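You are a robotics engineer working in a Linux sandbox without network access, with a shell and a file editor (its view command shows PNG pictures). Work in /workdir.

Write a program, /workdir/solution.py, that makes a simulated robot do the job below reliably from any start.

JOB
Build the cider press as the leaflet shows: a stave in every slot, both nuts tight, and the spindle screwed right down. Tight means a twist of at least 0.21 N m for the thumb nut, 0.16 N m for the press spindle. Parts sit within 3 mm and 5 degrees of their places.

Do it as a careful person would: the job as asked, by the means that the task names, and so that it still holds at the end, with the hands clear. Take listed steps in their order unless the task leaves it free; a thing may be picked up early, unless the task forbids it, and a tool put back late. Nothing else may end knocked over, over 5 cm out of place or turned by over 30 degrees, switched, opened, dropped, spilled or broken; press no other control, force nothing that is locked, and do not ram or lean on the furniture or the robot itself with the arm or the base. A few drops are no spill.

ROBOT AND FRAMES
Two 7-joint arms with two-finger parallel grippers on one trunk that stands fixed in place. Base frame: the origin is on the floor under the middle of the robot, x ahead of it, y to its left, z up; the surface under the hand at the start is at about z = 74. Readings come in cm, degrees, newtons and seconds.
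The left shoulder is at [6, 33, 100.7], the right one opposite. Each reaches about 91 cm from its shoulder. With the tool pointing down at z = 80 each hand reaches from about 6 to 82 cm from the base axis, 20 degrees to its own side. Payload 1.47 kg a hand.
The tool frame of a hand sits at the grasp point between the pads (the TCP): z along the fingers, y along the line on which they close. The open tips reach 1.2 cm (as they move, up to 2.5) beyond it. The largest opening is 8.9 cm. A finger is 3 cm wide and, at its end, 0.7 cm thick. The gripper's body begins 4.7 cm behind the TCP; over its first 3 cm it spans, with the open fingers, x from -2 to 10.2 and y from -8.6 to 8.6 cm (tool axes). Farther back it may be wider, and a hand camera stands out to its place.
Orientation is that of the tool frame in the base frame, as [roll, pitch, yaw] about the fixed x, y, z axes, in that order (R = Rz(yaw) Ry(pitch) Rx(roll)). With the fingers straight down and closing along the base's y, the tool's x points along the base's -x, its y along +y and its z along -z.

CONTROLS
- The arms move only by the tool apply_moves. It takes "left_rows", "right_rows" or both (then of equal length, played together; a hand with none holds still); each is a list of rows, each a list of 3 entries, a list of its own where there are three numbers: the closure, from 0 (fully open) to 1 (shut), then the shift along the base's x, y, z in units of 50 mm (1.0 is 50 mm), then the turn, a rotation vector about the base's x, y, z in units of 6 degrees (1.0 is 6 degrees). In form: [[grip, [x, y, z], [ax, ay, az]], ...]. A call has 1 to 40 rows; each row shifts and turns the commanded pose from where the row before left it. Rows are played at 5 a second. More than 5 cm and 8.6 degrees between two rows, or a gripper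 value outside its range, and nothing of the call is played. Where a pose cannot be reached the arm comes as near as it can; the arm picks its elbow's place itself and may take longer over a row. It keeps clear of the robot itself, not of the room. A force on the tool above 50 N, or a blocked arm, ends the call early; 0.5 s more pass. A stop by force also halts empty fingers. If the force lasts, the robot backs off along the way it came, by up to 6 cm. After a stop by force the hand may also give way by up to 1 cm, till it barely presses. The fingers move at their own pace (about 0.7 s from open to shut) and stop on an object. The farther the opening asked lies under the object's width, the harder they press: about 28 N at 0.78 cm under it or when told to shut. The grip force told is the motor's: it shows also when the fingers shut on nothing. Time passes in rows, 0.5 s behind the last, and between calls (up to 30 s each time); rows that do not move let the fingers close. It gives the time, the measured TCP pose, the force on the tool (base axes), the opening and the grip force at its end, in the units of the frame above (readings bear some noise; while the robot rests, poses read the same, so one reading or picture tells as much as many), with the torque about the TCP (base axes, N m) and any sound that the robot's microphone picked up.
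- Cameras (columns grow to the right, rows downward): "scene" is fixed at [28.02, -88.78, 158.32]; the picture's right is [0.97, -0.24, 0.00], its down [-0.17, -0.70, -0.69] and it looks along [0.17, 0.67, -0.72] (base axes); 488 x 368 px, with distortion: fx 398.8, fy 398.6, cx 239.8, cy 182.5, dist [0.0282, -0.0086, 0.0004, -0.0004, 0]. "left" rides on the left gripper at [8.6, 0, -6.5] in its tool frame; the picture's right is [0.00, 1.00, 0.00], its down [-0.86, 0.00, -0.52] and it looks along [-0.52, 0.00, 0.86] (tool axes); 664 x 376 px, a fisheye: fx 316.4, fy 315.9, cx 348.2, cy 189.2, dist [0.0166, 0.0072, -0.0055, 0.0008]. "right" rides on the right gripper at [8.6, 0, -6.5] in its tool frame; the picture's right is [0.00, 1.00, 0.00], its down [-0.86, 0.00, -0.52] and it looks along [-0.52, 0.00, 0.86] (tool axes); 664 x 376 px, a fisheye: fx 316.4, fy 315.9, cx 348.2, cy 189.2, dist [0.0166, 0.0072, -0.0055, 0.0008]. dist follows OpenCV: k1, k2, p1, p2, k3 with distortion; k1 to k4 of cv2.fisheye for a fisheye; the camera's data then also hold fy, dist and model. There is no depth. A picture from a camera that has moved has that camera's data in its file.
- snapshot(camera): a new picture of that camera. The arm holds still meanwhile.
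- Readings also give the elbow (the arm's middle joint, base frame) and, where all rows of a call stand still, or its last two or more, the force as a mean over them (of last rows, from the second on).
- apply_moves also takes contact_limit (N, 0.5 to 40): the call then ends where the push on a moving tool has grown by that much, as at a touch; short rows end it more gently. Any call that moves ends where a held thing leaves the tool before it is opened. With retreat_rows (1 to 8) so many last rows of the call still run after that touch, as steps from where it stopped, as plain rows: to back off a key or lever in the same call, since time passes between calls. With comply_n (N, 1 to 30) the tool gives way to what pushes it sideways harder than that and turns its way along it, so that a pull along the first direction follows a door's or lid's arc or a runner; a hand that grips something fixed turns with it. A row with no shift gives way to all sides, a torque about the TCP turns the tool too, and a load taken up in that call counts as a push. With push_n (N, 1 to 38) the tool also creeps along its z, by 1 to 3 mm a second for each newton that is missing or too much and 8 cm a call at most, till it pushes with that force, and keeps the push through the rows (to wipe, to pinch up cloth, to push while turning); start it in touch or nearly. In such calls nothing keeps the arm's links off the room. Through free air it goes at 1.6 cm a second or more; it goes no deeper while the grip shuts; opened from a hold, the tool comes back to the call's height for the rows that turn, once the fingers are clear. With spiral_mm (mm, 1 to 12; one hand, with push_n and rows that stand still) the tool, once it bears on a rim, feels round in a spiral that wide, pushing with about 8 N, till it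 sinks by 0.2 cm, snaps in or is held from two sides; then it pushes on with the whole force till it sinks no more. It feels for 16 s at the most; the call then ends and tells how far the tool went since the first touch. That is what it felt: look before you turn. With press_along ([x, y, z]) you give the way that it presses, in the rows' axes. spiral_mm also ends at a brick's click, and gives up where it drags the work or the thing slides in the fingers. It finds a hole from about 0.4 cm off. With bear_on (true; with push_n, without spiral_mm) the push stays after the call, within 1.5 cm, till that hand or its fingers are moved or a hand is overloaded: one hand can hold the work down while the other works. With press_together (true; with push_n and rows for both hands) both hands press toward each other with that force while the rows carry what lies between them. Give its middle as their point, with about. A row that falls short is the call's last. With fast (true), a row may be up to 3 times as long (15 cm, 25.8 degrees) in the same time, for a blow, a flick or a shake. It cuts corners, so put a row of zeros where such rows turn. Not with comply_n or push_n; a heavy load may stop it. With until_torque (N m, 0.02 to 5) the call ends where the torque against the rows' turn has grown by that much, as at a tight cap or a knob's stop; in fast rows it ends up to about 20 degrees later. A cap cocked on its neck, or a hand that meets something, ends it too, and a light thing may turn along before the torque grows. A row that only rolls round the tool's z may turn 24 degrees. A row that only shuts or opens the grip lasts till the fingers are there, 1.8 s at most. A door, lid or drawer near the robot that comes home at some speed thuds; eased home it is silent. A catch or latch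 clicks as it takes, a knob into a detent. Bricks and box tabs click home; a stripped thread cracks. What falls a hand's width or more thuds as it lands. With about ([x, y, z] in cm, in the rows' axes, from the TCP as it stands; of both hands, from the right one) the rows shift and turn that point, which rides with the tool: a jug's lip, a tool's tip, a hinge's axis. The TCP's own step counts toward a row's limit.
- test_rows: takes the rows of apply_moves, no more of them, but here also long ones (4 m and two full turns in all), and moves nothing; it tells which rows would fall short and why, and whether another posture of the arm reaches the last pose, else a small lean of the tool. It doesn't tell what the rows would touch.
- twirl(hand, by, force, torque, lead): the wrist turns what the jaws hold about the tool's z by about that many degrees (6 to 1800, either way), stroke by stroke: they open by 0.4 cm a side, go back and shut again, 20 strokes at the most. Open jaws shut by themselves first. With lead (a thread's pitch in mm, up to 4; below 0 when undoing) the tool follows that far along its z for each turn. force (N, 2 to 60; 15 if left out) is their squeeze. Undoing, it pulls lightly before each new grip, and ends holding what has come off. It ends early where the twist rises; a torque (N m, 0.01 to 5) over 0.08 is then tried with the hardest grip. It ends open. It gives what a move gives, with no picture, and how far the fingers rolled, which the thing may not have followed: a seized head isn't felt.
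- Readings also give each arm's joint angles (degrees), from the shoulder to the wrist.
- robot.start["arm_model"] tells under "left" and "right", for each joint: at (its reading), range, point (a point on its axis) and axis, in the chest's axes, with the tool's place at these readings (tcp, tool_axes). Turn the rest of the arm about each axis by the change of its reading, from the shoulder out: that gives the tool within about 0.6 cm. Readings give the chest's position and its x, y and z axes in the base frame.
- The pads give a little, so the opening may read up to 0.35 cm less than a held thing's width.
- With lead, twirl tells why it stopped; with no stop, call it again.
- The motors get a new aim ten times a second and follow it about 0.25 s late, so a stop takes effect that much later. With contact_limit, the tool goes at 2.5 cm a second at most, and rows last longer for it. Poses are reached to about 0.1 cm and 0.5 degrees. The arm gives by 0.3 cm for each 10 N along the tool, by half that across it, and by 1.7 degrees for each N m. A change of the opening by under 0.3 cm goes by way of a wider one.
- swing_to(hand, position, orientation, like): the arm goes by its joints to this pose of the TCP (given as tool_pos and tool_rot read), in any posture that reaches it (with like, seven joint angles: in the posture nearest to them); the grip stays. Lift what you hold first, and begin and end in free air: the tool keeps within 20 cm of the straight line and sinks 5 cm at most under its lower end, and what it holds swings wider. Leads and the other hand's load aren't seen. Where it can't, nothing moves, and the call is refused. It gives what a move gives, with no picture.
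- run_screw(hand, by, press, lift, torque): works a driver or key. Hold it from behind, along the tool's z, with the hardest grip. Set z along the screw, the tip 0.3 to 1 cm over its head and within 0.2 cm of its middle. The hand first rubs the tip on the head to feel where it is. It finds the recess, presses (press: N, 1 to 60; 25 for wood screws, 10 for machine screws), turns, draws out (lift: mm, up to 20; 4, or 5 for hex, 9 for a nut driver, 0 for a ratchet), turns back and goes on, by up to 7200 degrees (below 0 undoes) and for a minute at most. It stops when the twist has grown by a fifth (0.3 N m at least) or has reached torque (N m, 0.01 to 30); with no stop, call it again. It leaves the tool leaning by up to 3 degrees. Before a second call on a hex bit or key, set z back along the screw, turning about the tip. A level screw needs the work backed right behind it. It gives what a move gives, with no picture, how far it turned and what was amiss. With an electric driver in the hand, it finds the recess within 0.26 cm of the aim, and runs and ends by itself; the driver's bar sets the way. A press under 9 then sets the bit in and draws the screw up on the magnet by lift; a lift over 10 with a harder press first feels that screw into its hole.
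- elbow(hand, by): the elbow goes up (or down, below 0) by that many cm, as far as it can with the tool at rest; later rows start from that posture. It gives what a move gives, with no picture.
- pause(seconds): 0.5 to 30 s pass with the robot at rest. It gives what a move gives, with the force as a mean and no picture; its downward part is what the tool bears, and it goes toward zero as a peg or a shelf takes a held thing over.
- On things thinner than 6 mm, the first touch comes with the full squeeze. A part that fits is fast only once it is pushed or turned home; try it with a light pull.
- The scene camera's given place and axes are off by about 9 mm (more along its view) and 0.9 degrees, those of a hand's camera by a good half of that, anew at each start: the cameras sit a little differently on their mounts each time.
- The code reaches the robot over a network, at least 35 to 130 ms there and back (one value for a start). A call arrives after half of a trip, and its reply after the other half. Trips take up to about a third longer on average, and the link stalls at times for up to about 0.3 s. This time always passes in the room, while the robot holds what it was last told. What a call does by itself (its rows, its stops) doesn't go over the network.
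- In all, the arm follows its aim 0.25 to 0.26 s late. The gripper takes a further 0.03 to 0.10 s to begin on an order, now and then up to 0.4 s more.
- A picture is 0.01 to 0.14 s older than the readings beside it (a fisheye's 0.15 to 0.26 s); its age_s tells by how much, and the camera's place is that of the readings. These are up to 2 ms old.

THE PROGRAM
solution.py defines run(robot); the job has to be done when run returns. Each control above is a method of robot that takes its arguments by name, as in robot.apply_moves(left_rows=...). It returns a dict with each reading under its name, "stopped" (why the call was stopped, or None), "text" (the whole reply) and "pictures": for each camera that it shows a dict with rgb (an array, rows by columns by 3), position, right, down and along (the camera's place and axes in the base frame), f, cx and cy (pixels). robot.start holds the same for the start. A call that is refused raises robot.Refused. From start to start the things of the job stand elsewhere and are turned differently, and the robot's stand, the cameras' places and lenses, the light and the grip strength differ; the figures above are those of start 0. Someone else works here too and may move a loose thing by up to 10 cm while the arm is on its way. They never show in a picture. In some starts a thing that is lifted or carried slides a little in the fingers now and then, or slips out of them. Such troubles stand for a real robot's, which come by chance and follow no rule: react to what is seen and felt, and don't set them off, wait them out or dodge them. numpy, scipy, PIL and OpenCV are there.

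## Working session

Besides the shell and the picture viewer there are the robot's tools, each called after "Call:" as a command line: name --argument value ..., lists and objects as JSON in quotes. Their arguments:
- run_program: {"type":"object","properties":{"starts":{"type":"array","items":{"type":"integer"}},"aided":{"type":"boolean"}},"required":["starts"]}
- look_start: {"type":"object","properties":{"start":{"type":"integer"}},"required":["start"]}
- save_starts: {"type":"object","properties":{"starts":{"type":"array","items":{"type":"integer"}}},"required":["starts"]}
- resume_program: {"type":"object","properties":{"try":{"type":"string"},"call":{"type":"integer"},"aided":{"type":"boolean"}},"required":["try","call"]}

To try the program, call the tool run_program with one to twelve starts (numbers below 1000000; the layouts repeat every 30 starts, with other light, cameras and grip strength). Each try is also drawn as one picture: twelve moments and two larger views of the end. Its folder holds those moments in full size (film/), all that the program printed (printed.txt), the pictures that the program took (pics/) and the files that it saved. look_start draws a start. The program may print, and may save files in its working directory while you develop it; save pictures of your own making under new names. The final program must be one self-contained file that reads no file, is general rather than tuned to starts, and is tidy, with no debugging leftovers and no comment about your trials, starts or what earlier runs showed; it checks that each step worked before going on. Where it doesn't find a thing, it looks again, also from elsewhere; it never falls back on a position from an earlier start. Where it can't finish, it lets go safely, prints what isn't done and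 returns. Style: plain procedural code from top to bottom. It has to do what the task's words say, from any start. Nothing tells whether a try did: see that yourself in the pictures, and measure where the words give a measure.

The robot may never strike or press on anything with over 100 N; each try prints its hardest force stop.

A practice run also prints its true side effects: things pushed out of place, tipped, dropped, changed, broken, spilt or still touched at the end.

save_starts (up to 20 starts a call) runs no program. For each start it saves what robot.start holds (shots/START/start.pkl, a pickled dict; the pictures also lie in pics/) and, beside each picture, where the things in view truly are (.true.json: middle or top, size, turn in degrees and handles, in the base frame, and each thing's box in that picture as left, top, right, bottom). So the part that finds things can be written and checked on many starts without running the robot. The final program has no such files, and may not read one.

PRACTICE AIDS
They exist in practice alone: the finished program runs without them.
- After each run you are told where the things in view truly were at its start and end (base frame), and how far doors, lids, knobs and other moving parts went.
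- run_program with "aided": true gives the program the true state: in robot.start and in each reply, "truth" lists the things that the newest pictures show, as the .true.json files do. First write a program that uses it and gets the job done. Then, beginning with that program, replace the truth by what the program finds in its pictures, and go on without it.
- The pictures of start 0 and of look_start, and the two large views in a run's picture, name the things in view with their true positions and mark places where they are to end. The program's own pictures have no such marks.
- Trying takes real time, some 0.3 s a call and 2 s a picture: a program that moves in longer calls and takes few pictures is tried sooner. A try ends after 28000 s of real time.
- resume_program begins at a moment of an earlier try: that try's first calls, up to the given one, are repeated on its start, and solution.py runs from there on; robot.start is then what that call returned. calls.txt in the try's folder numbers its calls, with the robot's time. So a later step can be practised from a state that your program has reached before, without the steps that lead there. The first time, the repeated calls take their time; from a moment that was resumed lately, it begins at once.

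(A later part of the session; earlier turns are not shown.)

```bash
cd /workdir && cat src/30_vision.py src/35_hunt.py
```

```text
# ---------------------------------------------------------------- seeing

def look(hand):
    """A picture from a hand at rest, with what is needed to measure in it."""
    picture = call('snapshot', camera=hand)['pictures'][hand]
    view = dict(picture, hand=hand, tool=tool_pose(hand), width=opening(hand))
    dev_keep(view)  # DEV
    return dict(view, tone=16 * np.sqrt(picture['rgb'].astype(np.float32) + 4))


def camera_pose(view):
    return view['tool'] @ state['mount'][view['hand']]


def project(view, points, camera=None):
    """Where points of the base frame appear in a fisheye picture."""
    camera = camera_pose(view) if camera is None else camera
    local = (points - camera[:3, 3]) @ camera[:3, :3]
    off_axis = np.maximum(np.hypot(local[..., 0], local[..., 1]), 1e-9)
    angle = np.minimum(np.arctan2(off_axis, local[..., 2]), 1.4)
    scale = angle * np.polyval([*view['dist'][::-1], 1], angle ** 2) / off_axis
    return local[..., :2] * scale[..., None] * [view['f'], view['fy']] + [view['cx'], view['cy']]


def sample(image, pixels):
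    pixels = pixels.astype(np.float32)
    return cv2.remap(image, pixels[..., 0], pixels[..., 1], cv2.INTER_LINEAR)


def clear_pixels(view):
    """1 where the picture shows the room, 0 at its border and behind the fingers."""
    if 'clear' not in view:
        rows, columns = np.indices(view['rgb'].shape[:2])
        clear = np.pad(np.ones_like(rows[3:-3, 3:-3], np.uint8), 3)
        clear[np.hypot(columns - view['cx'], rows - view['cy']) > 1.02 * view['f']] = 0
        for solid in finger_solids(view['width']) + knuckle_solids(view['width']):
            corners = project(view, apply(view['tool'], cloud(solid, 2.)))
            cv2.fillConvexPoly(clear, cv2.convexHull(np.round(corners).astype(np.int32)), 0)
        view['clear'] = cv2.erode(clear, np.ones((5, 5), np.uint8)).astype(np.float32)
    return view['clear']


def visible_edges(model, eye):
    """Points and directions of the edges and outlines that are seen from eye, all in the thing's frame."""
    points, directions, first, second = model['edges'].transpose(1, 0, 2)
    to_eye = unit(eye - points)
    facing = np.maximum((to_eye * first).sum(1), (to_eye * second).sum(1)) > .12
    points, directions = list(points[facing]), list(directions[facing])
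    for solid in model['solids']:
        if 'radius' in solid and not solid['lobes']:
            away = (eye - solid['pose'][:3, 3])[:2]
            if np.hypot(*away) > 1.3 * solid['radius']:
                for side in -1, 1:
                    angle = np.arctan2(away[1], away[0]) + side * np.arccos(solid['radius'] / np.hypot(*away))
                    foot = solid['pose'][:3, 3] + solid['radius'] * np.array([np.cos(angle), np.sin(angle), 0])
                    heights = np.arange(solid['low'] + .4, solid['high'] - .3, 1.5 * model['spacing'])
                    points += [foot + UP * z for z in heights]
                    directions += [UP] * len(heights)
    points, directions = np.reshape(points, (-1, 3)), np.reshape(directions, (-1, 3))
    rays = points[:, None] + unit(eye - points)[:, None] * np.arange(.3, 12, .4)[:, None]
    hidden = occupied(rays, [dict(model=model, pose=np.eye(4))]).any(1)
    return points[~hidden], directions[~hidden]


def match_edges(view, model, pose, reach):
    """Looks for the picture's edge within reach pixels of each edge point of the model."""
    points, directions = visible_edges(model, (inv(pose) @ camera_pose(view))[:3, 3])
    pixels = project(view, apply(pose, points))
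    along = unit(project(view, apply(pose, points + .01 * directions)) - pixels)
    shown = sample(clear_pixels(view), np.r_[pixels, [[0, 0]]][None])[0, :-1] > .99
    points, pixels, along = points[shown], pixels[shown], along[shown]
    normals = along[:, ::-1] * [1, -1]
    if not len(points):
        return points, pixels, normals, np.zeros(0), np.zeros(0, bool)
    steps = np.arange(-reach - 2, reach + 2.01, .25)
    lines = pixels[:, None] + normals[:, None] * steps[:, None]
    profiles = sum(sample(view['tone'], lines + along[:, None] * side) for side in (-1, 0, 1)) / 3
    slope = 4 * np.linalg.norm(ndimage.gaussian_filter1d(profiles, 2.8, axis=1, order=1, mode='nearest'), axis=2)
    peaks = slope * (slope >= ndimage.maximum_filter1d(slope, 3, axis=1))
    best = (peaks * np.exp(-.5 * (steps / reach) ** 2))[:, 8:-8].argmax(1) + 8
    row = np.arange(len(points))
    before, top, after = slope[row, best - 1], slope[row, best], slope[row, best + 1]
    offsets = steps[best] + .25 * np.clip((before - after) / (2 * (before - 2 * top + after) - 1e-9), -1, 1)
    return points, pixels + normals * offsets[:, None], normals, offsets, peaks[row, best] > 5


def pixel_rates(view, points, normals, axes):
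    """How fast points move along their normals in the picture as they shift along and turn about axes."""
    moved = project(view, points + .01 * axes[:3, :3].T[:, None]) - project(view, points)
    rates = 100 * (moved * normals).sum(2).T
    return np.c_[rates, np.radians(np.cross(apply(inv(axes), points), rates))]


def adjust(things, views, freedoms, reaches=(6, 4, 2.5, 1.5, 1.5), axes=None, mounts=False, errors=None):
    """Moves the things, and with mounts the cameras on their hands, till their edges meet the pictures'.

    A freedom says how far a thing may be off: three shifts and three turns, in its own frame or in axes.
    errors gives, view by view, how the things seem to be displaced at first.
    """
    scale = np.concatenate([*freedoms, np.full(12, .5 * mounts)])
    slots = {hand: 6 * (len(things) + k) for k, hand in enumerate(HANDS)}
    total = np.zeros(len(scale))
    total[-12:] = np.concatenate([six_of(inv(CAMERA_MOUNT) @ state['mount'][hand]) / .5 for hand in HANDS])
    for reach in reaches:
        rows, gaps = [], []
        for k, thing in enumerate(things):
            for number, view in enumerate(views):
                start = errors[number] @ thing['pose'] if errors and reach == reaches[0] else thing['pose']
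                points, pixels, normals, _, seen = match_edges(view, thing['model'], start, reach)
                points, pixels, normals = apply(thing['pose'], points[seen]), pixels[seen], normals[seen]
                row = np.zeros((len(points), len(scale)))
                row[:, 6 * k:6 * k + 6] = pixel_rates(view, points, normals, thing['pose'] if axes is None else axes)
                if mounts:
                    row[:, slots[view['hand']]:][:, :6] = -pixel_rates(view, points, normals, camera_pose(view))
                rows.append(row * scale)
                gaps.append(((pixels - project(view, points)) * normals).sum(1))
        rows, gaps, step = np.concatenate(rows), np.concatenate(gaps), np.zeros(len(scale))
        for width in np.geomspace(2 * reach, max(.4, reach / 5), 8):
            weighted = rows.T / (1 + ((gaps - rows @ step) / width) ** 2)
            step = np.linalg.solve(weighted @ rows + np.eye(len(scale)), weighted @ gaps - total)
        total += step
        for k, thing in enumerate(things):
            frame = thing['pose'] if axes is None else axes
            thing['pose'] = frame @ nudge((step * scale)[6 * k:]) @ inv(frame) @ thing['pose']
        for hand, slot in slots.items():
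            state['mount'][hand] = state['mount'][hand] @ nudge((step * scale)[slot:])


def fit(model, pose, views, freedom, **options):
    """Refines one pose; gives it and how well the pictures bear it out."""
    thing = dict(model=model, pose=pose)
    adjust([thing], views, [freedom], **options)
    return thing['pose'], support(model, thing['pose'], views)


def best_of(model, poses, views):
    return max(poses, key=lambda pose: support(model, pose, views))


def edge_hits(model, pose, views, known=()):
    """For each edge point of the model that no known thing hides, whether it lies on an edge in the picture."""
    hits = []
    for view in views:
        eye = camera_pose(view)[:3, 3]
        near = max(.9, .06 * view['f'] / np.linalg.norm(eye - pose[:3, 3]))
        points, _, _, offsets, seen = match_edges(view, model, pose, 2 * near)
        rays = eye + (apply(pose, points) - eye)[:, None] * np.linspace(.5, .985, 25)[:, None]
        hits += list((seen & (np.abs(offsets) < near))[~occupied(rays, known).any(1)])
    return np.array(hits)


def support(model, pose, views, known=()):
    hits = edge_hits(model, pose, views, known)
    return hits.sum() / max(len(hits), .2 * len(model['edges']))


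def plane(xs, ys, z):
    return np.stack([*np.meshgrid(xs, ys, indexing='ij'), np.full((len(xs), len(ys)), z)], -1).astype(np.float32)


def table_tone(views):
    """The colour of the table top in these pictures: that of the greener half of it."""
    points = plane(np.arange(44., 76.), np.arange(-45., 45.), TABLE)
    tones = np.concatenate([sample(view['tone'], project(view, points))[sample(clear_pixels(view),
                            project(view, points)) > .99] for view in views])
    green = tones[:, 1] / tones[:, 0]
    return np.median(tones[green > np.median(green)], 0)


def has_tint(tones, hand, tint):
    """Which pixels have the named colour, judged against the table's in the same camera."""
    red, green, blue = np.moveaxis(2 * np.log(np.maximum(tones, 1) / state['table tone'][hand]), -1, 0)
    looks = np.stack([red - green, green - blue, green], -1)
    return ((looks > TINTS[tint][0]) & (looks < TINTS[tint][1])).all(-1)


def from_above(views, xs, ys, z, tint):
    """The level z as the pictures show it: its edges, with their angles doubled, and where it has the tint."""
    points = plane(xs, ys, z)
    edges = colour = count = 0
    for view in views:
        pixels = project(view, points)
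        cell = (xs[1] - xs[0]) * view['f'] / max(camera_pose(view)[2, 3] - z, 5.)
        level = sample(cv2.GaussianBlur(view['tone'], (0, 0), max(.4 * cell, .5)), pixels)
        clear = cv2.erode(sample(clear_pixels(view), pixels), np.ones((3, 3))) > .99
        doubled = ((cv2.Sobel(level, -1, 0, 1) + 1j * cv2.Sobel(level, -1, 1, 0)) ** 2).sum(2) / 64
        edges = edges + clear * doubled / (np.abs(doubled) + 10 ** 2)
        colour = colour + clear * has_tint(level, view['hand'], tint)
        count = count + clear
    count = np.maximum(count, min(len(views), 2))
    return (edges / count).astype(np.complex64), (colour / count).astype(np.float32)


def candidates(model, views, centre, half):
    """The five likeliest poses of a thing that stands on the table within half of centre, each with a score."""
    points, directions = visible_edges(model, 500 * UP)
    level = np.flatnonzero(np.abs(directions[:, 2]) < .3)
    level = level[np.linspace(0, len(level) - 1, min(len(level), 110)).astype(int)]
    normals = np.exp(-2j * np.radians(heading(directions[level].T) + 90))
    points = np.r_[points[level], model['faces']] + TABLE * UP
    radius = np.hypot(points[:, 0], points[:, 1]).max()
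    step = np.clip(radius / 28, .2, .6)
    margin = int(radius / step) + 2
    xs, ys = [c + step * np.arange(-int(h / step) - margin, int(h / step) + margin + 1) for c, h in zip(centre, half)]
    heights = np.round(points[:, 2] / (2 * step)) * 2 * step
    fields = {z: from_above(views, xs, ys, points[heights == z, 2].mean(), model['tint']) for z in set(heights)}
    period = max(model['period'], 1)
    yaws = np.arange(-period / 2, period / 2, np.degrees(1.6 * step / radius))
    scores = []
    for yaw in yaws:
        cells = np.round(apply(turn(z=yaw), points)[:, :2] / step).astype(int) + margin
        windows = [np.s_[i:i + len(xs) - 2 * margin, j:j + len(ys) - 2 * margin] for i, j in cells]
        turned = (normals * np.exp(-2j * np.radians(yaw))).astype(np.complex64)
        edges = sum((fields[z][0][window] * normal).real for z, window, normal in zip(heights, windows, turned))
        colour = sum(fields[z][1][window] for z, window in list(zip(heights, windows))[len(level):])
        scores.append(edges / len(level) * (.1 + colour / len(model['faces'])))
    best, turned = np.max(scores, 0), np.argmax(scores, 0)
    peaks = np.argwhere(best == ndimage.maximum_filter(best, int(2.5 / step)))
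    peaks = sorted(peaks.tolist(), key=lambda cell: -best[tuple(cell)])[:5]
    return [(best[i, j], shift(xs[i + margin], ys[j + margin], TABLE) @ turn(z=yaws[turned[i, j]])) for i, j in peaks]


# ---------------------------------------------------------------- seeing a part that lies anyhow

def fresh_clues(view, tint, known):
    """A picture's edges (angles doubled) and its pixels of the tint, less what known things or the floor explain."""
    tone = cv2.GaussianBlur(view['tone'], (0, 0), .7)
    lines, cover = np.ones_like(clear_pixels(view)), np.full_like(clear_pixels(view), .5)
    table = cv2.erode(has_tint(tone, view['hand'], 'table') * clear_pixels(view), np.ones((7, 7)))
    if table.any():
        cv2.fillConvexPoly(cover, cv2.convexHull(cv2.findNonZero(table)), 1)
    for thing in known:
        points, directions = visible_edges(thing['model'], (inv(thing['pose']) @ camera_pose(view))[:3, 3])
        ends = points[:, None] + directions[:, None] * thing['model']['spacing'] * [[-.7], [.7]]
        cv2.polylines(lines, np.round(project(view, apply(thing['pose'], ends))).astype(np.int32), False, 0, 3)
        for points in thing['model']['clouds'] if thing['model']['tint'] == tint else []:
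            outline = cv2.convexHull(np.round(project(view, apply(thing['pose'], points))).astype(np.int32))
            cv2.fillConvexPoly(cover, outline, .6)
    doubled = ((cv2.Sobel(tone, -1, 1, 0) + 1j * cv2.Sobel(tone, -1, 0, 1)) ** 2).sum(2) / 64
    edges = lines * doubled / (np.abs(doubled) + 10 ** 2)
    colour = cover * has_tint(tone, view['hand'], tint)
    return (np.dstack([edges.real, edges.imag, colour]) * clear_pixels(view)[..., None]).astype(np.float32)


def likeness(poses, edges, body, views, clues):
    """Scores many poses at once by the clues along these edges and at these points inside the part."""
    turns, places, count = poses[:, :3, :3], poses[:, None, :3, 3], len(edges)
    points = np.r_[edges[:, 0], edges[:, 0] + .05 * edges[:, 1], body] @ turns.transpose(0, 2, 1) + places
    sharp = shown = colour = 0
    for view, clue in zip(views, clues):
        eyes = ((camera_pose(view)[:3, 3] - places) @ turns)[:, 0]
        facing = np.maximum(*[eyes @ edges[:, face].T - (edges[:, 0] * edges[:, face]).sum(1) for face in (2, 3)]) > 2
        pixels = project(view, points)
        found = sample(clue, pixels)
        along = (pixels[:, count:2 * count] - pixels[:, :count]) @ [1, 1j]
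        across = -along ** 2 / (np.abs(along) ** 2 + 1e-9)
        sharp += (facing * (found[:, :count, 0] * across.real + found[:, :count, 1] * across.imag)).sum(1)
        shown += facing.sum(1)
        colour += found[:, 2 * count:, 2].mean(1) / len(views)
    return (.03 + sharp / np.maximum(shown, 1)) * colour ** 2


def many_poses(turns, places):
    poses = np.tile(np.eye(4), (len(turns), 1, 1))
    poses[:, :3, :3], poses[:, :3, 3] = turns.as_matrix(), places
    return poses


def scatter(body, views, clues, known, centre, half):
    """Many poses that put the body on free places where the pictures have its tint; half of them lie square."""
    random, count = state['random'], 30000
    spots = random.uniform([*(centre[:2] - half), TABLE], [*(centre[:2] + half), TABLE + 23], (600, 1000, 3))
    votes = sum(sample(clue[..., 2], project(view, spots)) for view, clue in zip(views, clues)).ravel()
    best = np.argsort(-votes)[:count]
    spots = spots.reshape(-1, 3)[best]
    weights = ~occupied(spots, known) * votes[best].astype(float) ** 6 + 1e-9
    angles = random.uniform(-180, 180, (count, 3))
    angles[::2, :2] = 90 * np.round(angles[::2, :2] / 90)
    turns = Rotation.from_euler('zyz', angles, degrees=True)
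    places = random.choice(spots, count, p=weights / weights.sum())
    return many_poses(turns, places - turns.apply(random.choice(body, count)))


def hunt(model, views, known, centre, half):
    """The likeliest poses of a part that lies anyhow within half of centre: the best of many are bred on."""
    random = state['random']
    clues = [fresh_clues(view, model['tint'], known) for view in views]
    body = random.uniform(model['edges'][:, 0].min(0), model['edges'][:, 0].max(0), (1000, 3))
    body = body[inside(model['widest'], body)][:16] - model['middle']
    edges = random.permutation(model['edges'])[:48]
    edges[:, 0] -= model['middle']
    lever = np.sqrt(edges[:, 0].var(0).sum() - edges[:, 0].var(0))
    poses, kin = scatter(body, views, clues, known, centre, half), 1
    for keep, blur in (600, 5), (300, 4), (150, 3), (100, 2.5), (60, 2), (40, 1.5), (30, 1.5), (20, 1), (12, 1), (5, 1):
        poses[:, 2, 3] = np.maximum(poses[:, 2, 3], TABLE - (poses[:, 2, :3] @ edges[:, 0].T).min(1))
        blurred = [cv2.GaussianBlur(clue, (0, 0), blur) for clue in clues]
        scores = np.concatenate([likeness(some, edges, body, views, blurred) for some in np.array_split(poses, 15)])
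        best = np.arange(0, len(poses), kin) + scores.reshape(-1, kin).argmax(1)
        best = best[np.argsort(-scores[best])[:keep]]
        winners, kin = poses[best], 24
        noise = (random.normal(size=(keep, kin, 6)) * np.linspace(0, blur / 9, kin)[:, None]).reshape(-1, 6)
        poses = np.repeat(winners, kin, 0) @ many_poses(Rotation.from_rotvec(noise[:, 3:] / lever), noise[:, :3])
    dev_note('hunt scores', scores[best])  # DEV
    return [pose @ shift(*-model['middle']) for pose in winners[scores[best] > .07]
            if occupied(apply(pose, body), known).mean() < .5]
```

```bash
cd /workdir && cat src/40_survey.py src/50_plan.py
```

```text
# ---------------------------------------------------------------- finding things

INVENTORY = ['leaflet', 'rack', 'rack', 'beam', 'hoop', 'plate', 'spindle', 'spacer', 'thrust block', 'nut', 'nut']


def add_thing(kind, pose, **more):
    thing = dict(kind=kind, model=SHAPES[kind], pose=pose, status='standing', **more)
    state['things'].append(thing)
    return thing


def flat_freedom(model, shifted=1., turned=3.):
    return [shifted, shifted, 0, 0, 0, turned if model['period'] else 0]


def find(model, views, centre=(58, -5), half=(42, 68), own=(), expected=None):
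    """The pose of a thing in the pictures, at a place that no other known thing takes; None if there is none."""
    taken = [thing for thing in state['things'] if not any(thing is other for other in own)]
    likely = [pose for score, pose in candidates(model, views, centre, half) if score > .2]
    best, found = .5, None
    for pose in likely if expected is None else [expected, *likely]:
        if occupied(apply(pose, model['faces'] - .7 * UP), taken).mean() > .25:
            continue
        pose, borne = fit(model, pose, views, flat_freedom(model), axes=shift(*pose[:3, 3]), reaches=(6, 4, 2.5, 1.5))
        dev_note('  candidate', round(borne, 2), dev_six(pose))  # DEV
        if borne > best + .02:
            best, found = borne, pose
    return found


def overview(turn_number=0):
    """Pictures of the whole table from both hands; each further turn takes them from other places."""
    views = []
    for hand in sorted(HANDS, key=lambda hand: hand not in state['out']):
        use(hand)
        set_fingers(hand, 0)
        for x, y in (44, 40), (67, 38), (65, 10), (44, 10):
            x, y = x - 5 * (turn_number % 2), y + 7 * min(turn_number, 1) * (-1) ** turn_number
            travel(hand, shift(x, y * HANDS[hand], 112) @ pointing_down(180 - 10 * HANDS[hand], -28))
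            views.append(look(hand))
    return views


def calibrate(things, views, reaches, errors=None):
    """Fits the cameras' mounts and these things to the pictures at once."""
    adjust(things, views, [flat_freedom(thing['model']) for thing in things], reaches, mounts=True, errors=errors)


def calibrate_roughly(things, views):
    """Sets the cameras' mounts roughly right by where the slots, the first thing, seem to be in each picture alone.

    False unless both cameras show them.
    """
    model, pose, showing, errors = SHAPES['deck'], things[0]['pose'], [], []
    for view in views:
        likely = candidates(model, [view], pose[:2, 3], (2.5, 2.5))[:3]
        seen, borne = max((fit(model, at, [view], [1, 1, 1, 0, 0, 3]) for _, at in likely), key=lambda pair: pair[1])
        dev_note('   deck', view['hand'], round(borne, 2), dev_six(seen))  # DEV
        if borne > .6:
            showing.append(view)
            errors.append(seen @ turn(z=30 * round(rotvec(inv(seen) @ pose)[2] / 30)) @ inv(pose))
    if {view['hand'] for view in showing} != set(HANDS):
        return False
    calibrate(things, showing, (2.5, 4, 3, 2, 1.5), errors)
    return True


def find_base(views):
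    """Finds the base by its slots, and its turn by its posts; its front, with the spout, is the nearer side."""
    deck = dict(model=SHAPES['deck'], pose=candidates(SHAPES['deck'], views, (58, 0), (32, 35))[0][1])
    if not calibrate_roughly([deck], views):
        return None
    poses = [deck['pose'] @ turn(z=yaw) for yaw in range(-90, 90, 30)]
    return add_thing('base', best_of(SHAPES['base'], poses, views))


def find_leaflet(views):
    """The leaflet's foot shows where it stands; sliding the model along that finds its ends."""
    model = SHAPES['leaflet']
    score, foot = candidates(model, views, (80, 0), (25, 25))[0]
    foot = fit(model, foot, views, flat_freedom(model))[0]
    return best_of(model, [foot @ shift(y=y) for y in np.arange(-12, 12, .3)], views) if score > .4 else None


def views_round(hand, centre, nearest):
    """Pictures of a point from all round, from nearest cm away or as little more as there is room."""
    use(hand)
    set_fingers(hand, 0)
    heights, points = height_map(2.), np.concatenate(hand_points(0))
    outward, rolls = heading(centre - shoulder(hand)), (50, 115, 180, 245, 310)
    views = []
    for roll in rolls[::-1] if wrist_roll(hand, tool_pose(hand)) > 180 else rolls:
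        yaw = outward + HANDS[hand] * roll
        for lean, distance, pitch in itertools.product((0, 20, 40), nearest + np.arange(0, 13, 4), (0, -15, 15, -30)):
            tool = turn(*lean * turn(z=outward)[:3, :3] @ [0, -1, 0]) @ pointing_down(yaw, pitch)
            tool = shift(*(centre - apply(tool @ CAMERA_MOUNT, [0, -.15 * distance, distance]))) @ tool
            if spare_reach(hand, tool) > 1 and lift_needed(heights, tool, points) < 0:
                with contextlib.suppress(Mishap):
                    travel(hand, tool)
                    views.append(look(hand))
                break
    return views


def landmarks():
    return [thing for thing in state['things'] if thing['kind'] not in ('arm base', 'leaflet')]


def survey():
    """Finds everything on the table and calibrates both hand cameras on it."""
    missing = list(INVENTORY)
    for turn_number in range(3):
        views = overview(turn_number)
        state['table tone'] = {hand: table_tone([view for view in views if view['hand'] == hand]) for hand in HANDS}
        state['base'] = state['base'] or find_base(views)
        if state['base']:
            for kind in list(missing):
                dev_note('find', kind)  # DEV
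                pose = find_leaflet(views) if kind == 'leaflet' else find(SHAPES[kind], views)
                if pose is not None:
                    add_thing(kind, pose)
                    missing.remove(kind)
                    calibrate(landmarks(), views, (5, 3, 2))
            if not missing:
                break
    else:
        raise Trouble('not found: ' + (', '.join(missing) if state['base'] else 'the base'))
    holder = find(SHAPES['holder'], views)
    if holder is not None:
        add_thing('holder', holder)
    for hand in sorted(HANDS, key=lambda hand: hand not in state['out']):
        views += views_round(hand, apply(state['base']['pose'], [0, 0, DECK]), 19)
    calibrate_roughly(landmarks(), views)
    calibrate(landmarks(), views, (4, 3, 2, 1.5, 1.5))
    dev_note('mounts', [np.r_[(inv(CAMERA_MOUNT) @ m)[:3, 3], rotvec(inv(CAMERA_MOUNT) @ m)] for m in state['mount'].values()])  # DEV
    dev_note('things', [(t['kind'], np.r_[t['pose'][:2, 3], rotvec(t['pose'])[2]], round(support(t['model'], t['pose'], views), 2)) for t in state['things'][2:]])  # DEV
    if support(SHAPES['base'], state['base']['pose'], views) < .6:
        raise Trouble('the pictures of the base do not agree')
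    places = np.concatenate([apply(thing['pose'], thing['model']['edges'][:, 0])[:, :2] for thing in landmarks()])
    state['table'] = places.min(0), places.max(0)
    for rack in [thing for thing in landmarks() if thing['kind'] == 'rack']:
        rack['model'] = rack_shape([])
        for at in RACK_PLACES:
            add_thing('stave', rack['pose'] @ shift(*at, 1.), rack=rack, at=at)



# ---------------------------------------------------------------- choosing grips

# width: between the pads; band: the heights on the part that they may hold; spots: where, in its plan;
# step: the turn from one equal grip to the next; lead: how far it slides into its place.
PARTS = {
    'plate': dict(width=1.59, band=(3.3, 6.1), spots=[(0, 0)], step=15, lead=0.),
    'spacer': dict(width=4.8, band=(.8, 3.), spots=[(0, 0)], step=15, lead=4.7),
    'thrust block': dict(width=3.75, band=(.8, 2.7), spots=[(0, 0)], step=15, lead=1.7),
    'stave': dict(width=1., band=(7.6, 9.6), spots=[(0, 0)], step=180, lead=1.8),
    'hoop': dict(width=1.81, band=(.6, 2.05), spots=[(0, 6.3), (0, -6.3)], step=30, lead=1.05),
    'beam': dict(width=3.6, band=(.6, 2.2), spots=[(0, 0), (3.5, 0)], step=180, lead=3.6),
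    'nut': dict(width=2.9, band=(.35, 1.6), spots=[(0, 0)], step=15, lead=.6),
    'spindle': dict(width=4.86, band=(6., 7.7), spots=[(0, 0)], step=60, lead=3.4),
}
# For a part that has tipped over: the width, the grip's turns about the part's z, y and z again, places on the
# part's axis, and the band of heights over such a place.
TIPPED_GRIPS = {
    'spacer': [(4.8, (0, 90, 0), (1.4, 1.8), (-1.28, 1.5)), (3.02, (0, 90, 90), (1.51,), (-1.28, 1.5))],
    'thrust block': [(3.75, (0, 90, 0), (1.4, 1.8), (-1.28, 1.5)), (3.2, (0, 90, 90), (1.6,), (-1.1, 1.5)),
                     (3.75, (0, 180, 0), (2.7,), (.5, 2.7))],
    'stave': [(2.36, (90, 90, 0), (8.1, 6.5, 4.8), (-.33, .48)), (1., (0, 90, 0), (8.1, 6.5, 4.8), (-.6, 1.18))],
    'beam': [(2.6, (90, 90, 90), (1.3,), (-1., 1.6)), (3.6, (0, 180, 0), (2.2,), (.3, 2.2))],
    'nut': [(2.9, (0, 90, 0), (1.2, 1.45), (-1.15, 1.5)), (1.6, (0, 90, 90), (.8,), (-1., 1.5)),
            (2.9, (0, 180, 0), (1.6,), (.2, 1.85))],
    'spindle': [(5.38, (30, 90, 0), (6.4,), (-1.28, 1.5)), (2.54, (30, 90, 0), (4.7, 4.2), (-.9, 1.2)),
                (2.54, (0, 90, 0), (4.7, 4.2), (-.9, 1.2)), (4.86, (0, 180, 0), (7.7,), (.2, 1.4))],
}
REVERSIBLE = 'stave', 'spacer'
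PITCHES = 0, -10, 10, -20, 20, -28, 28, -36, 36, -45, -57
HOVER = 7.
WIDE_GAP = 1.6
NARROW_GAP = .8


def grip_pose(width, band, pitch):
    """The tool's pose over the origin, with the lowest corner of the pads at the foot of the band."""
    (low, high), side, angle = band, 1 if pitch > 0 else -1, np.radians(abs(pitch))
    aside = min(1.5 * np.cos(angle), (high - low) / 3 / max(np.tan(angle), 1e-6))
    return shift(-side * aside, 0, low) @ pointing_down(0, pitch) @ shift(-1.5 * side, 0, -fingertip(width))


def top_grips(kind):
    """Grips from above on an upright part: the width, the tool's pose in the part's frame, and a cost."""
    width, band = PARTS[kind]['width'], PARTS[kind]['band']
    return [(width, shift(*spot) @ grip_pose(width, band, pitch), abs(spot[0]) + .3 * bool(pitch) - .01 * pitch)
            for spot in PARTS[kind]['spots'] for pitch in PITCHES]


@functools.lru_cache(None)
def all_grips(kind):
    """Those too for a part that has tipped over, less any in which the hand would meet the part."""
    grips = [(width, turn(z=yaw) @ shift(z=place) @ turn(y=side) @ turn(z=spin) @ grip_pose(width, band, pitch),
              .3 * rank) for width, (yaw, tip, spin), places, band in TIPPED_GRIPS.get(kind, [])
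             for rank, place in enumerate(places) for side in {tip, 360 - tip} for pitch in PITCHES]
    part = [dict(model=SHAPES[kind], pose=np.eye(4))]
    return top_grips(kind) + [grip for grip in grips
                              if not occupied(apply(grip[1], np.concatenate(hand_points(grip[0] + .3))), part).any()]


def alike(kind, pose, flips=False):
    """The poses that are the same as this one for such a part."""
    poses = [pose @ turn(z=yaw) for yaw in range(0, 360, PARTS[kind]['step'])]
    return poses + [pose @ upside_down(SHAPES[kind]) for pose in poses if flips and kind in REVERSIBLE]


def surroundings(ignored):
    """Maps to check a hand against: each with whether it is for the fingers, and the cost of reaching into it."""
    return [(height_map(margin, ignored if fingers else []), fingers, cost) for margin, fingers, cost in (
        (.05, True, np.inf), (.5, False, np.inf), (.5, True, 1.), (1.1, False, 1.5), (2., False, .5))]


def pose_cost(hand, tool, widths, maps, lift):
    """How awkward a pose is that the tool comes down to from lift above; infinite if it cannot be taken."""
    lean = np.degrees(np.arccos(np.clip(-tool[2, 2], -1, 1)))
    if lean > 65 or abs(tool[2, 1]) > .35:
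        return np.inf
    reach = min(spare_reach(hand, tool), spare_reach(hand, shift(z=lift) @ tool))
    roll = abs(wrist_roll(hand, tool) - 180)
    if reach < -.3 or roll > 160 - max(lean - 25, 0) or lift_needed(maps[-1][0], tool, forearm_points(hand, tool)) > 0:
        return np.inf
    cost = max(3 - reach, 0) ** 2 / 3 + (roll / 170) ** 4 + (lean / 31) ** 2 + 20 * tool[2, 1] ** 2
    for heights, fingers, penalty in maps:
        if cost < np.inf and lift_needed(heights, tool, hand_points(*widths)[not fingers]) > 0:
            cost += penalty
    return cost


def best_pose(hand, poses, grip, gap, maps, lift):
    """Which of a part's poses suits the hand best with this grip, after its cost."""
    width, tool, _ = grip
    costs = [pose_cost(hand, pose @ tool, (width, width + gap), maps, lift) for pose in poses]
    return min(costs), poses[np.argmin(costs)]


def suits(hand, poses, grip, maps):
    """Whether the hand can take this grip with ease in one of a part's poses."""
    width, tool, _ = grip
    return any(pose_cost(hand, pose @ tool, (width, width + WIDE_GAP), maps, HOVER) < 6 for pose in poses)


def plan(parts, grips, goals, lead, gap=WIDE_GAP, skew=0):
    """The best choice of part, hand and grip to bring one of the parts to one of the goals; None if there is none.

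    With a skew the fingers come down askew, and turn the part as they shut.
    """
    kind, starts = parts[0]['kind'], []
    for part in parts:
        maps, poses = surroundings([part]), alike(kind, part['pose'] @ turn(z=skew), flips=True)
        for hand, (number, grip) in itertools.product(HANDS, enumerate(grips)):
            cost, start = best_pose(hand, poses, grip, gap, maps, HOVER)
            cost += grip[2] + .4 * (hand not in state['out']) + .02 * np.linalg.norm((start - goals[0])[:3, 3])
            cost += 3 * sum(np.abs(start @ grip[1] - failed)[:3, :3].max() < .1 for failed in part.get('failed', []))
            starts.append((cost, hand, number, part, start))
    staves = [thing for thing in state['things'] if thing['kind'] == 'stave' and kind == 'hoop']
    maps, ends, least, best = surroundings(parts + staves), {}, np.inf, None
    for cost, hand, number, part, start in sorted(starts, key=lambda start: start[0]):
        if cost < least:
            if (hand, number) not in ends:
                ends[hand, number] = best_pose(hand, goals, grips[number], NARROW_GAP, maps,
                                               11. if kind == 'stave' else lead + 2)
            if cost + ends[hand, number][0] < least:
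                least = cost + ends[hand, number][0]
                best = dict(part=part, hand=hand, width=grips[number][0], tool=grips[number][1], gap=gap, lead=lead,
                            turned=inv(part['pose']) @ start, goal=ends[hand, number][1])
                best['cost'] = least  # DEV
    return best


def with_room(part, poses, margin):
    """Those of the poses in which the part would be margin away from everything else."""
    heights, points = height_map(margin, [part]), points_of(part)
    return [pose for pose in poses if lift_needed(heights, pose, points) < .5]


def room_map(part):
    """How far each place of the table is from everything but the part."""
    return cv2.distanceTransform((height_map(0., [part]) <= TABLE).astype(np.uint8), cv2.DIST_L2, 5) / 10


def free_places(part):
    """For each hand, the three roomiest places of the table in its reach, near the part and the press."""
    room, between = room_map(part), (part['pose'] + state['base']['pose'])[:3, 3] / 2
    places = sorted(plane(np.arange(20, 90, 2), np.arange(-50, 51, 2), TABLE).reshape(-1, 3),
                    key=lambda place: .1 * np.linalg.norm(place - between) - min(room[map_cells(place)], 11))
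    chosen = []
    for (hand, count), place in itertools.product(zip(HANDS, (3, 6)), places):
        if (len(chosen) < count and on_table(place, 5.) and 35 < np.hypot(*(place - shoulder(hand))[:2]) < 68
                and all(np.linalg.norm(place - other) > 8 for other in chosen)):
            chosen.append(place)
    return chosen


def handy(part, poses, aims):
    """Those of the poses from which a hand could well bring the part to one of the aims."""
    kind, maps = part['kind'], surroundings([part])
    ways = [(hand, grip) for hand in HANDS for grip in all_grips(kind) if suits(hand, aims, grip, maps)]
    return [pose for pose in poses
            if any(suits(hand, alike(kind, pose, flips=True), grip, maps) for hand, grip in ways)]


def free_poses(part):
    """Lists of poses for the part at free places: upright, half-way up if it is overturned, and tilted as it is.

    Tilted poses from which an earlier list can be reached come first. The spindle is not stood on its tip.
    """
    kind, model, tilts = part['kind'], part['model'], [part['pose']]
    if part['pose'][2, 2] < .2 and kind not in REVERSIBLE:
        tilts.insert(0, turn(y=90))
    places = [shift(*place) @ turn(z=yaw) for place in free_places(part) for yaw in range(0, 360, 20)]
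    if kind == 'spindle':
        aims = alike(kind, state['base']['pose'] @ shift(z=SPINDLE_START))
    else:
        aims = with_room(part, places, 2.)
        yield aims
    anywhere = []
    for tilt in tilts:
        tilt = shift(*-apply(tilt, model['middle'])[:2], -apply(tilt, model['edges'][:, 0])[:, 2].min()) @ tilt
        poses = with_room(part, [place @ tilt for place in places[::2]], 3.)
        good = [pose for place in handy(part, poses, aims) for pose in alike(kind, place, flips=True)]
        yield good
        aims = aims + good
        anywhere.append([pose for place in poses for pose in alike(kind, place, flips=True)])
    yield from anywhere


def plan_stopover(part):
    """A way to set a part that lies awkwardly down at a free place, from where it can be taken as usual."""
    kind = part['kind']
    tries = [(WIDE_GAP, 0), (NARROW_GAP, 0)]
    for skew in 25, -25, 40, -40:
        if kind == 'stave':
            tries.append((2., skew))
        swept = [part['pose'] @ turn(z=yaw) for yaw in np.linspace(0, skew, 8)]
        if kind == 'beam' and len(with_room(part, swept, 1.)) == len(swept):
            tries.append((FULL_OPEN - PARTS[kind]['width'], skew))
    for goals in filter(None, free_poses(part)):
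        for gap, skew in tries:
            choice = plan([part], all_grips(kind), goals, 0., gap, skew)
            if choice:
                return choice
    return None


def plan_drag(part):
    """For a part that is hemmed in: a hand, a pose of its shut fingers on the part, and the roomiest way out."""
    points, middle, maps = apply(part['pose'], points_of(part)), middle_of(part), surroundings([part])
    heights, room = height_map(0., [part]), room_map(part)
    top = shift(*middle[:2], apply(part['pose'], cloud(part['model']['widest'], 1.))[:, 2].max())
    tools = [top @ turn(z=yaw) @ grip_pose(0, (0, .1), pitch) for yaw in range(0, 360, 15) for pitch in PITCHES]
    starts = [(pose_cost(hand, tool, (0,), maps, HOVER), hand, tool) for hand in HANDS for tool in tools]
    starts = sorted([start for start in starts if start[0] < np.inf], key=lambda start: start[0])
    ways = [length * turn(z=yaw)[:3, 0] for length in (4, 8) for yaw in range(0, 360, 15)]
    offset = middle - state['base']['pose'][:3, 3]
    for way in sorted(ways, key=lambda way: .2 * np.linalg.norm(offset + way) - room[map_cells(points + way)].min()):
        steps = [shift(*way * share) for share in np.linspace(1, .2, 7)]
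        if on_table(middle + way, 4.) and all(lift_needed(heights, step, points) < .5 for step in steps):
            for _, hand, tool in starts:
                if all(pose_cost(hand, step @ tool, (0,), maps, HOVER) < np.inf for step in steps):
                    return part, hand, tool, way
    return None


def choose(parts, goal):
    """The next carry towards the goal, or None. Parts that have gone astray come first: they may lie in the way."""
    kind = parts[0]['kind']
    grips = all_grips(kind) if kind == 'spindle' else top_grips(kind)
    for group in filter(None, ([part for part in parts if part['status'] == 'astray'], parts)):
        direct = group, grips, alike(kind, goal), PARTS[kind]['lead']
        choice = plan(*direct) or plan(*direct, NARROW_GAP) or next(filter(None, map(plan_stopover, group)), None)
        if choice:
            return choice
    others = [thing for thing in state['things'] if thing['status'] == 'astray' and thing['kind'] != kind]
    return next(filter(None, map(plan_stopover, others)), None)
```

```bash
cd /workdir && cat src/60_handle.py
```

```text
# ---------------------------------------------------------------- keeping track of parts

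def sight(part, views, half=3., least=0.):
    """Finds a standing part again near where it was, a stave by its rack; gives how far it has moved, or None.

    A move of less than least is taken for an error of measuring.
    """
    thing = part.get('rack', part)
    staves = [other for other in state['things'] if other.get('rack') is thing]
    model = rack_shape([stave['at'] for stave in staves]) if staves else part['model']
    before = thing['pose']
    pose = find(model, views, before[:2, 3], (half, half), own=[thing, *staves], expected=before)
    if pose is None:
        return None
    period, yaw = thing['model']['period'], rotvec(inv(before) @ pose)[2]
    pose = pose @ turn(z=-period * round(yaw / period) if period else -yaw)
    corners = model['edges'][:, 0]
    moved = np.linalg.norm(apply(pose, corners) - apply(before, corners), axis=1).max()
    dev_note('sight', thing['kind'], round(moved, 2), dev_six(pose))  # DEV
    if moved >= least:
        thing['pose'] = pose
        for stave in staves:
            stave['pose'] = pose @ shift(*stave['at'], 1.)
    return moved


def known_besides(part):
    return [thing for thing in landmarks() if thing is not part]


def locate(part, views, centre, half):
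    """Finds a part in the pictures, however it lies; gives how well they bear that out, 0 if it is not there."""
    if 'rack' in part:
        sight(part, views, half)
    model, known, heights = part['model'], known_besides(part), height_map(.5, [part])
    poses = hunt(model, views, known, centre, half)
    poses += [pose @ upside_down(model) for pose in poses] + [part['pose'], part['origin']]
    poses = [fit(model, pose, views, [.5, .5, .5, 5, 5, 5], reaches=(3, 2.5, 1.5, 1.5))[0] for pose in poses]
    # Of poses that fit alike, one that rests on something wins, and then an upright one.
    pose = max(poses, key=lambda pose: (edge_hits(model, pose, views, known) - .45).sum()
               * (30 + pose[2, 2] + 20 * np.clip(lift_needed(heights, pose, points_of(part)), -1, 0)))
    dev_note('   evidence', [(round((edge_hits(model, f, views, known) - .45).sum()), round(f[2, 2], 1)) for f in poses])  # DEV
    dev_note('locate', part['kind'], round(support(model, pose, views, known), 2), apply(pose, model['middle']), 'tilt', round(np.degrees(np.arccos(np.clip(pose[2, 2], -1, 1))), 1))  # DEV
    dev_truth(part, pose)  # DEV
    borne = support(model, pose, views, known)
    if borne < .52:
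        return 0
    part['pose'] = shift(z=max(TABLE - apply(pose, model['edges'][:, 0])[:, 2].min(), 0)) @ pose
    part.pop('rack', None)
    return borne


def review(views, place):
    """Loose parts near the place count as missing if the pictures do not show them where they were."""
    for part in state['things']:
        if (part['kind'] in PARTS and part['status'] in ('standing', 'astray') and 'rack' not in part
                and np.hypot(*(middle_of(part) - place)[:2]) < 15):
            hits = edge_hits(part['model'], part['pose'], views, known_besides(part))
            dev_note('review', part['kind'], round(len(hits) / len(part['model']['edges']), 1), round(hits.mean(), 2))  # DEV
            if len(hits) > len(part['model']['edges']) and hits.mean() < .3:
                part.update(status='missing', origin=part['pose'])


def nearer_hand(place):
    return min(HANDS, key=lambda hand: np.linalg.norm(place - shoulder(hand)) - 10 * (hand in state['out']))


def look_round(part, place):
    """Looks for a part from all round a place, and again from round the part if it is farther off or in doubt."""
    for _ in range(2):
        views = views_round(nearer_hand(place), place, 26)
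        borne = len(views) > 1 and locate(part, views, place, 20.)
        if not borne:
            return False
        review(views, place)
        place, before = middle_of(part), place
        if borne > .7 and np.linalg.norm(place - before) < 11:
            break
    return True


def search(part):
    """Looks for a missing part where it was last, below that, where it came from, and on the whole table."""
    for hand in state['out']:
        rise(hand, 5.)
    last = middle_of(part)
    below = [np.r_[last[:2], TABLE + 5]] if last[2] > TABLE + 10 else []
    found = any(look_round(part, place) for place in [last, *below, part['origin'][:3, 3]])
    for turn_number in range(2):
        found = found or (locate(part, overview(turn_number), state['base']['pose'][:3, 3], 60.)
                          and look_round(part, middle_of(part)))
    if not found:
        raise Trouble('the %s is nowhere to be seen' % part['kind'])
    part['status'] = 'astray'


def fit_height(hand, model, pose, offsets, yaws=(0,)):
    """Measures in a new picture where along the vertical a part is; gives its pose and how well that is borne out."""
    views = [look(hand)]
    pose = best_of(model, [shift(z=z) @ pose @ turn(z=yaw) for z in offsets for yaw in yaws], views)
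    freedom = [.03, .03, .2, 0, 0, 5 * (len(yaws) > 1)]
    return fit(model, pose, views, freedom, axes=shift(*pose[:3, 3]), reaches=(2.5, 1.5, 1.5))


def sits(part, goal):
    """Whether the part was seen upright at the goal, or screwed in below it.

    The plate must lie truer than the rest, since two more parts sit on its stem with some play.
    """
    error = middle_of(part) - apply(goal, part['model']['middle'])
    slack = {'plate': .14, 'hoop': .2}.get(part['kind'], .25)
    return np.hypot(*error[:2]) < slack and -2 < error[2] < .4 and part['pose'][2, 2] > np.cos(np.radians(5))


# ---------------------------------------------------------------- handling parts

TOUCH = 4.


def grasp(choice):
    """Comes down on the chosen part and grips it. A standing part is checked in a picture on the way and below."""
    hand, part, width = choice['hand'], choice['part'], choice['width']
    standing = part['status'] == 'standing'
    part.update(status='missing', origin=part['pose'])
    use(hand)
    set_fingers(hand, width + choice['gap'])
    travel(hand, shift(z=HOVER) @ part['pose'] @ choice['turned'] @ choice['tool'])
    moved = sight(part, [look(hand)]) if standing else 0
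    if moved is not None and moved < .5:
        tool = part['pose'] @ choice['turned'] @ choice['tool']
        if (move(hand, [shift(z=1.) @ tool], step=.5, contact_limit=TOUCH)
                or move(hand, [tool], step=.3, rest=3, contact_limit=TOUCH)):
            raise Mishap('the fingers touched something on their way down to the %s' % part['kind'])
        moved = sight(part, [look(hand)], least=.5) if standing else 0
    if moved is None or moved >= .5:
        part['status'] = 'missing' if moved is None else 'standing'
        raise Mishap('the %s is not where it was' % part['kind'])
    # The pads centre the part and set it square, so only errors in their own plane remain.
    error = inv(tool_pose(hand)) @ tool
    dev_note('grip error', dev_six(error))  # DEV
    part['grip'] = nudge(six_of(error) * [1, 0, 1, 0, 1, 0]) @ inv(choice['tool'])
    set_fingers(hand, 0)
    dev_note('gripped', opening(hand), state['now'][hand + '_gripper_force'], state['now'][hand + '_force'])  # DEV
    if not -.4 < opening(hand) - width < .3:
        set_fingers(hand, width + choice['gap'])
        raise Mishap('the fingers did not close on the %s as expected' % part['kind'])
    if standing and part['kind'] == 'hoop':
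        # Pads that shut on its wall swing it a little.
        pose = fit(part['model'], part['pose'], [look(hand)], flat_freedom(part['model']))[0]
        before = part['grip']  # DEV
        part['grip'] = shift(*(inv(tool_pose(hand)) @ pose - part['grip'])[:3, 3]) @ part['grip']
        dev_note('swung', (part['grip'] - before)[:3, 3])  # DEV
    part.pop('rack', None)
    state['held'][hand] = part


def draw_out(hand):
    """Slides a held part out from under the base's tray or spout, on which it would catch if lifted straight."""
    part, base, tool = state['held'][hand], state['base'], tool_pose(hand)
    points, over = apply(part['pose'], points_of(part)), height_map(.3, known_besides(base))
    if points[:, 2].min() > TABLE + .5 or lift_needed(over, np.eye(4), points) < 1:
        return
    heights, outward = height_map(.3, [part]), heading(middle_of(part) - base['pose'][:3, 3])
    points = np.r_[points, apply(tool, np.concatenate(hand_points(opening(hand))))]
    for distance, aside in itertools.product(np.arange(1., 9.), (0, 15, -15, 30, -30)):
        way = shift(*distance * turn(z=outward + aside)[:2, 0], .3)
        if lift_needed(heights, way, points) < 0 and spare_reach(hand, way @ tool) > -.5:
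            dev_note('DRAW OUT', part['kind'], way[:3, 3])  # DEV
            move(hand, [shift(z=.3) @ tool, way @ tool], step=.4, contact_limit=TOUCH)
            return


def ease_down(hand, target, point):
    """Comes down to the target in guarded steps, till point (tool frame) lies true or something is touched."""
    height = (tool_pose(hand) - target)[2, 3]
    for left in [height] * bool(height > 1.5) + [left for left in (1., .4) if left < height] + [0] * 3:
        aim = shift(z=left) @ target
        stopped = move(hand, [aim], step=.5 if left > .5 else .2, contact_limit=TOUCH)
        error = apply(tool_pose(hand), point) - apply(aim, point)
        if stopped or (left == 0 and np.hypot(*error[:2]) < .06):
            break
    dev_note('   ease', round(left, 1), error, rotvec(tool_pose(hand) @ inv(aim)))  # DEV


def depth_left(part, goal):
    return (part['pose'] - goal)[2, 3]


def slide_in(hand, part, goal, lead):
    """Lowers the held part onto its seat, feeling for the way in where it catches; True once it is there."""
    for _ in range(4):
        touched = rise(hand, -depth_left(part, goal) - (.5 if lead else 9.), step=.13, contact_limit=TOUCH)
        caught = depth_left(part, goal)
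        dev_note('slide', round(caught, 2), state['now'][hand + '_force'], state['now'][hand + '_torque'])  # DEV
        if lead and not touched:
            raise Mishap('the %s did not meet its seat' % part['kind'])
        if not lead or caught < min(.6 * lead, 1.1):
            return True
        if part['kind'] == 'stave':
            rise(hand, -caught, step=.1, contact_limit=2 * TOUCH)
        elif part['kind'] in ('beam', 'nut', 'spindle'):
            feel('apply_moves', hand, push_n=8, spiral_mm=3, press_along=[0, 0, -1])
        dev_note('pushed', round(depth_left(part, goal), 2), state['now'][hand + '_force'], state['now']['stopped'])  # DEV
        if depth_left(part, goal) > caught - .25:
            break
    move(hand, [], rest=3)
    pose, borne = fit_height(hand, part['model'], part['pose'], np.arange(-1.5, .1, .07))
    dev_note('slid', round((pose - part['pose'])[2, 3], 2), round(borne, 2))  # DEV
    return borne > .5 and (pose - goal)[2, 3] < .25


def let_go(hand):
    del state['held'][hand]
    set_fingers(hand, opening(hand) + NARROW_GAP)
    rise(hand, 3., rest=3)


def insert(hand, goal, lead):
    """Brings the held part over the goal, lines it up and slides it in."""
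    part = state['held'][hand]
    travel(hand, shift(z=lead + 1.5) @ goal @ inv(part['grip']))
    for aside in 0, .15, -.15, .3, -.3:
        ease_down(hand, shift(z=lead + .7) @ goal @ shift(aside) @ inv(part['grip']), part['grip'][:3, 3])
        if lead and depth_left(part, goal) > lead + 3:
            rise(hand, 3.)
            raise Mishap('the %s touched something high above its place' % part['kind'])
        if slide_in(hand, part, goal, lead):
            return
        rise(hand, lead + 1.2 - depth_left(part, goal), step=.5, rest=3)
    raise Mishap('the %s does not go into its place' % part['kind'])


def put(hand, goal, lead):
    """Puts the held part at the goal, lets go and checks it in a picture."""
    part = state['held'][hand]
    way = (goal - part['pose'])[:3, 3]
    if part['kind'] == 'hoop' and (np.abs(way) < [.6, .6, .15]).all():
        # It is on the staves already, and lifting it might draw one of them out.
        move(hand, [shift(*way[:2]) @ tool_pose(hand)], step=.1, rest=3, contact_limit=TOUCH)
    else:
        insert(hand, goal, lead)
    let_go(hand)
    model, reaches = IN_PRESS[part['kind']], (6, 4, 2.5, 1.5) if part['kind'] == 'hoop' else (3, 2, 1.5)
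    pose, borne = fit(model, goal, [look(hand)], flat_freedom(model, .3, 2), reaches=reaches)
    dev_note('check', part['kind'], round(borne, 2), dev_six(inv(goal) @ pose))  # DEV
    part['pose'] = pose
    if borne > .4 and sits(part, goal):
        part['status'] = 'standing'


def set_down(hand):
    """Puts what the hand holds on a free place of the table."""
    call('pause', seconds=1.)
    use(hand)
    part = state['held'][hand]
    grip, maps = (opening(hand), inv(part['grip']), 0), surroundings([part])
    for goals in filter(None, free_poses(part)):
        cost, goal = best_pose(hand, goals, grip, NARROW_GAP, maps, 3.)
        if cost < np.inf:
            return put(hand, goal, 0.)
    raise Trouble('there is no free place for the %s' % part['kind'])


def carry(choice):
    """Takes the chosen part to the chosen goal; a grip that fails is remembered."""
    part = choice['part']
    dev_note('PLAN', part['kind'], choice['hand'], round(choice['cost'], 1), choice['width'], choice['gap'], 'lead', choice['lead'], 'leans', [round(np.degrees(np.arccos(np.clip(-(p @ choice['tool'])[2, 2], -1, 1)))) for p in (part['pose'] @ choice['turned'], choice['goal'])], dev_six(choice['goal']))  # DEV
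    part.setdefault('failed', []).append(part['pose'] @ choice['turned'] @ choice['tool'])
    grasp(choice)
    draw_out(choice['hand'])
    put(choice['hand'], choice['goal'], choice['lead'])
    part['failed'].pop()


def drag(parts):
    """Draws one of the parts out into the open under the fingertips."""
    choice = next(filter(None, (plan_drag(part) for part in parts if 'rack' not in part)), None)
    if not choice:
        raise Trouble('no hand can bring the %s to its place' % parts[0]['kind'])
    part, hand, tool, way = choice
    dev_note('DRAG', part['kind'], hand, middle_of(part), way, 'lean', round(np.linalg.norm(lean_and_yaw(tool)[0])))  # DEV
    part.update(status='missing', origin=part['pose'])
    use(hand)
    set_fingers(hand, 0)
    travel(hand, shift(z=HOVER) @ tool)
    if not move(hand, [shift(z=1.) @ tool], step=.5, contact_limit=TOUCH):
        rise(hand, -2., step=.13, contact_limit=TOUCH)
    dev_note('   touched', (tool_pose(hand) - tool)[:3, 3], state['now'][hand + '_force'])  # DEV
    move(hand, [shift(*way) @ tool_pose(hand)], step=.25, push_n=4, press_along=[0, 0, -1])
    dev_note('   dragged', (tool_pose(hand) - tool)[:3, 3], state['now'][hand + '_force'])  # DEV
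    part['pose'] = shift(*way) @ part['pose']


# ---------------------------------------------------------------- screwing

def screw(part, tight, pitch, torque):
    """Turns a nut or the spindle down, a turn at a time, till it bears the torque at the height tight."""
    kind, model = part['kind'], IN_PRESS[part['kind']]
    grip, maps = top_grips(kind)[0], surroundings([part])
    starts = {hand: best_pose(hand, alike(kind, part['pose']), grip, WIDE_GAP, maps, 3.) for hand in HANDS}
    hand = min(HANDS, key=lambda hand: starts[hand][0] + .4 * (hand not in state['out']))
    use(hand)
    set_fingers(hand, grip[0] + WIDE_GAP)
    travel(hand, shift(z=3.) @ starts[hand][1] @ grip[1])
    part.update(status='missing', origin=part['pose'], pose=shift(*part['pose'][:3, 3]))
    stopped = None
    for _ in range(16):
        pose, borne = fit_height(hand, model, part['pose'], np.arange(-.6, .5, .07), range(0, model['period'] or 1, 6))
        dev_note('screw', kind, round(borne, 2), round(pose[2, 3] - tight, 2), dev_six(pose))  # DEV
        if borne < .35:
            raise Mishap('the %s is not seen on its thread' % kind)
        part['pose'] = pose
        down = pose[2, 3] < tight + .22
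        if down and stopped and 'torque' in stopped:
            rise(hand, 3.)
            return
        # A stop short of the end is a thread that jams: it is eased by half a turn.
        by = -180 if stopped and not down else 360
        tool = best_pose(hand, alike(kind, pose), grip, WIDE_GAP, maps, 0.)[1] @ grip[1]
        move(hand, [tool], step=.5, contact_limit=TOUCH)
        move(hand, [tool], rest=1)
        stopped = feel('twirl', hand, by=by, lead=np.sign(by) * pitch * 10, torque=torque)['stopped']
        dev_note('twirl', by, stopped, dev_six(inv(tool) @ tool_pose(hand)), state['now'][hand + '_joint angles'][6])  # DEV
        set_fingers(hand, grip[0] + WIDE_GAP)
    raise Trouble('the %s does not come tight' % kind)
```

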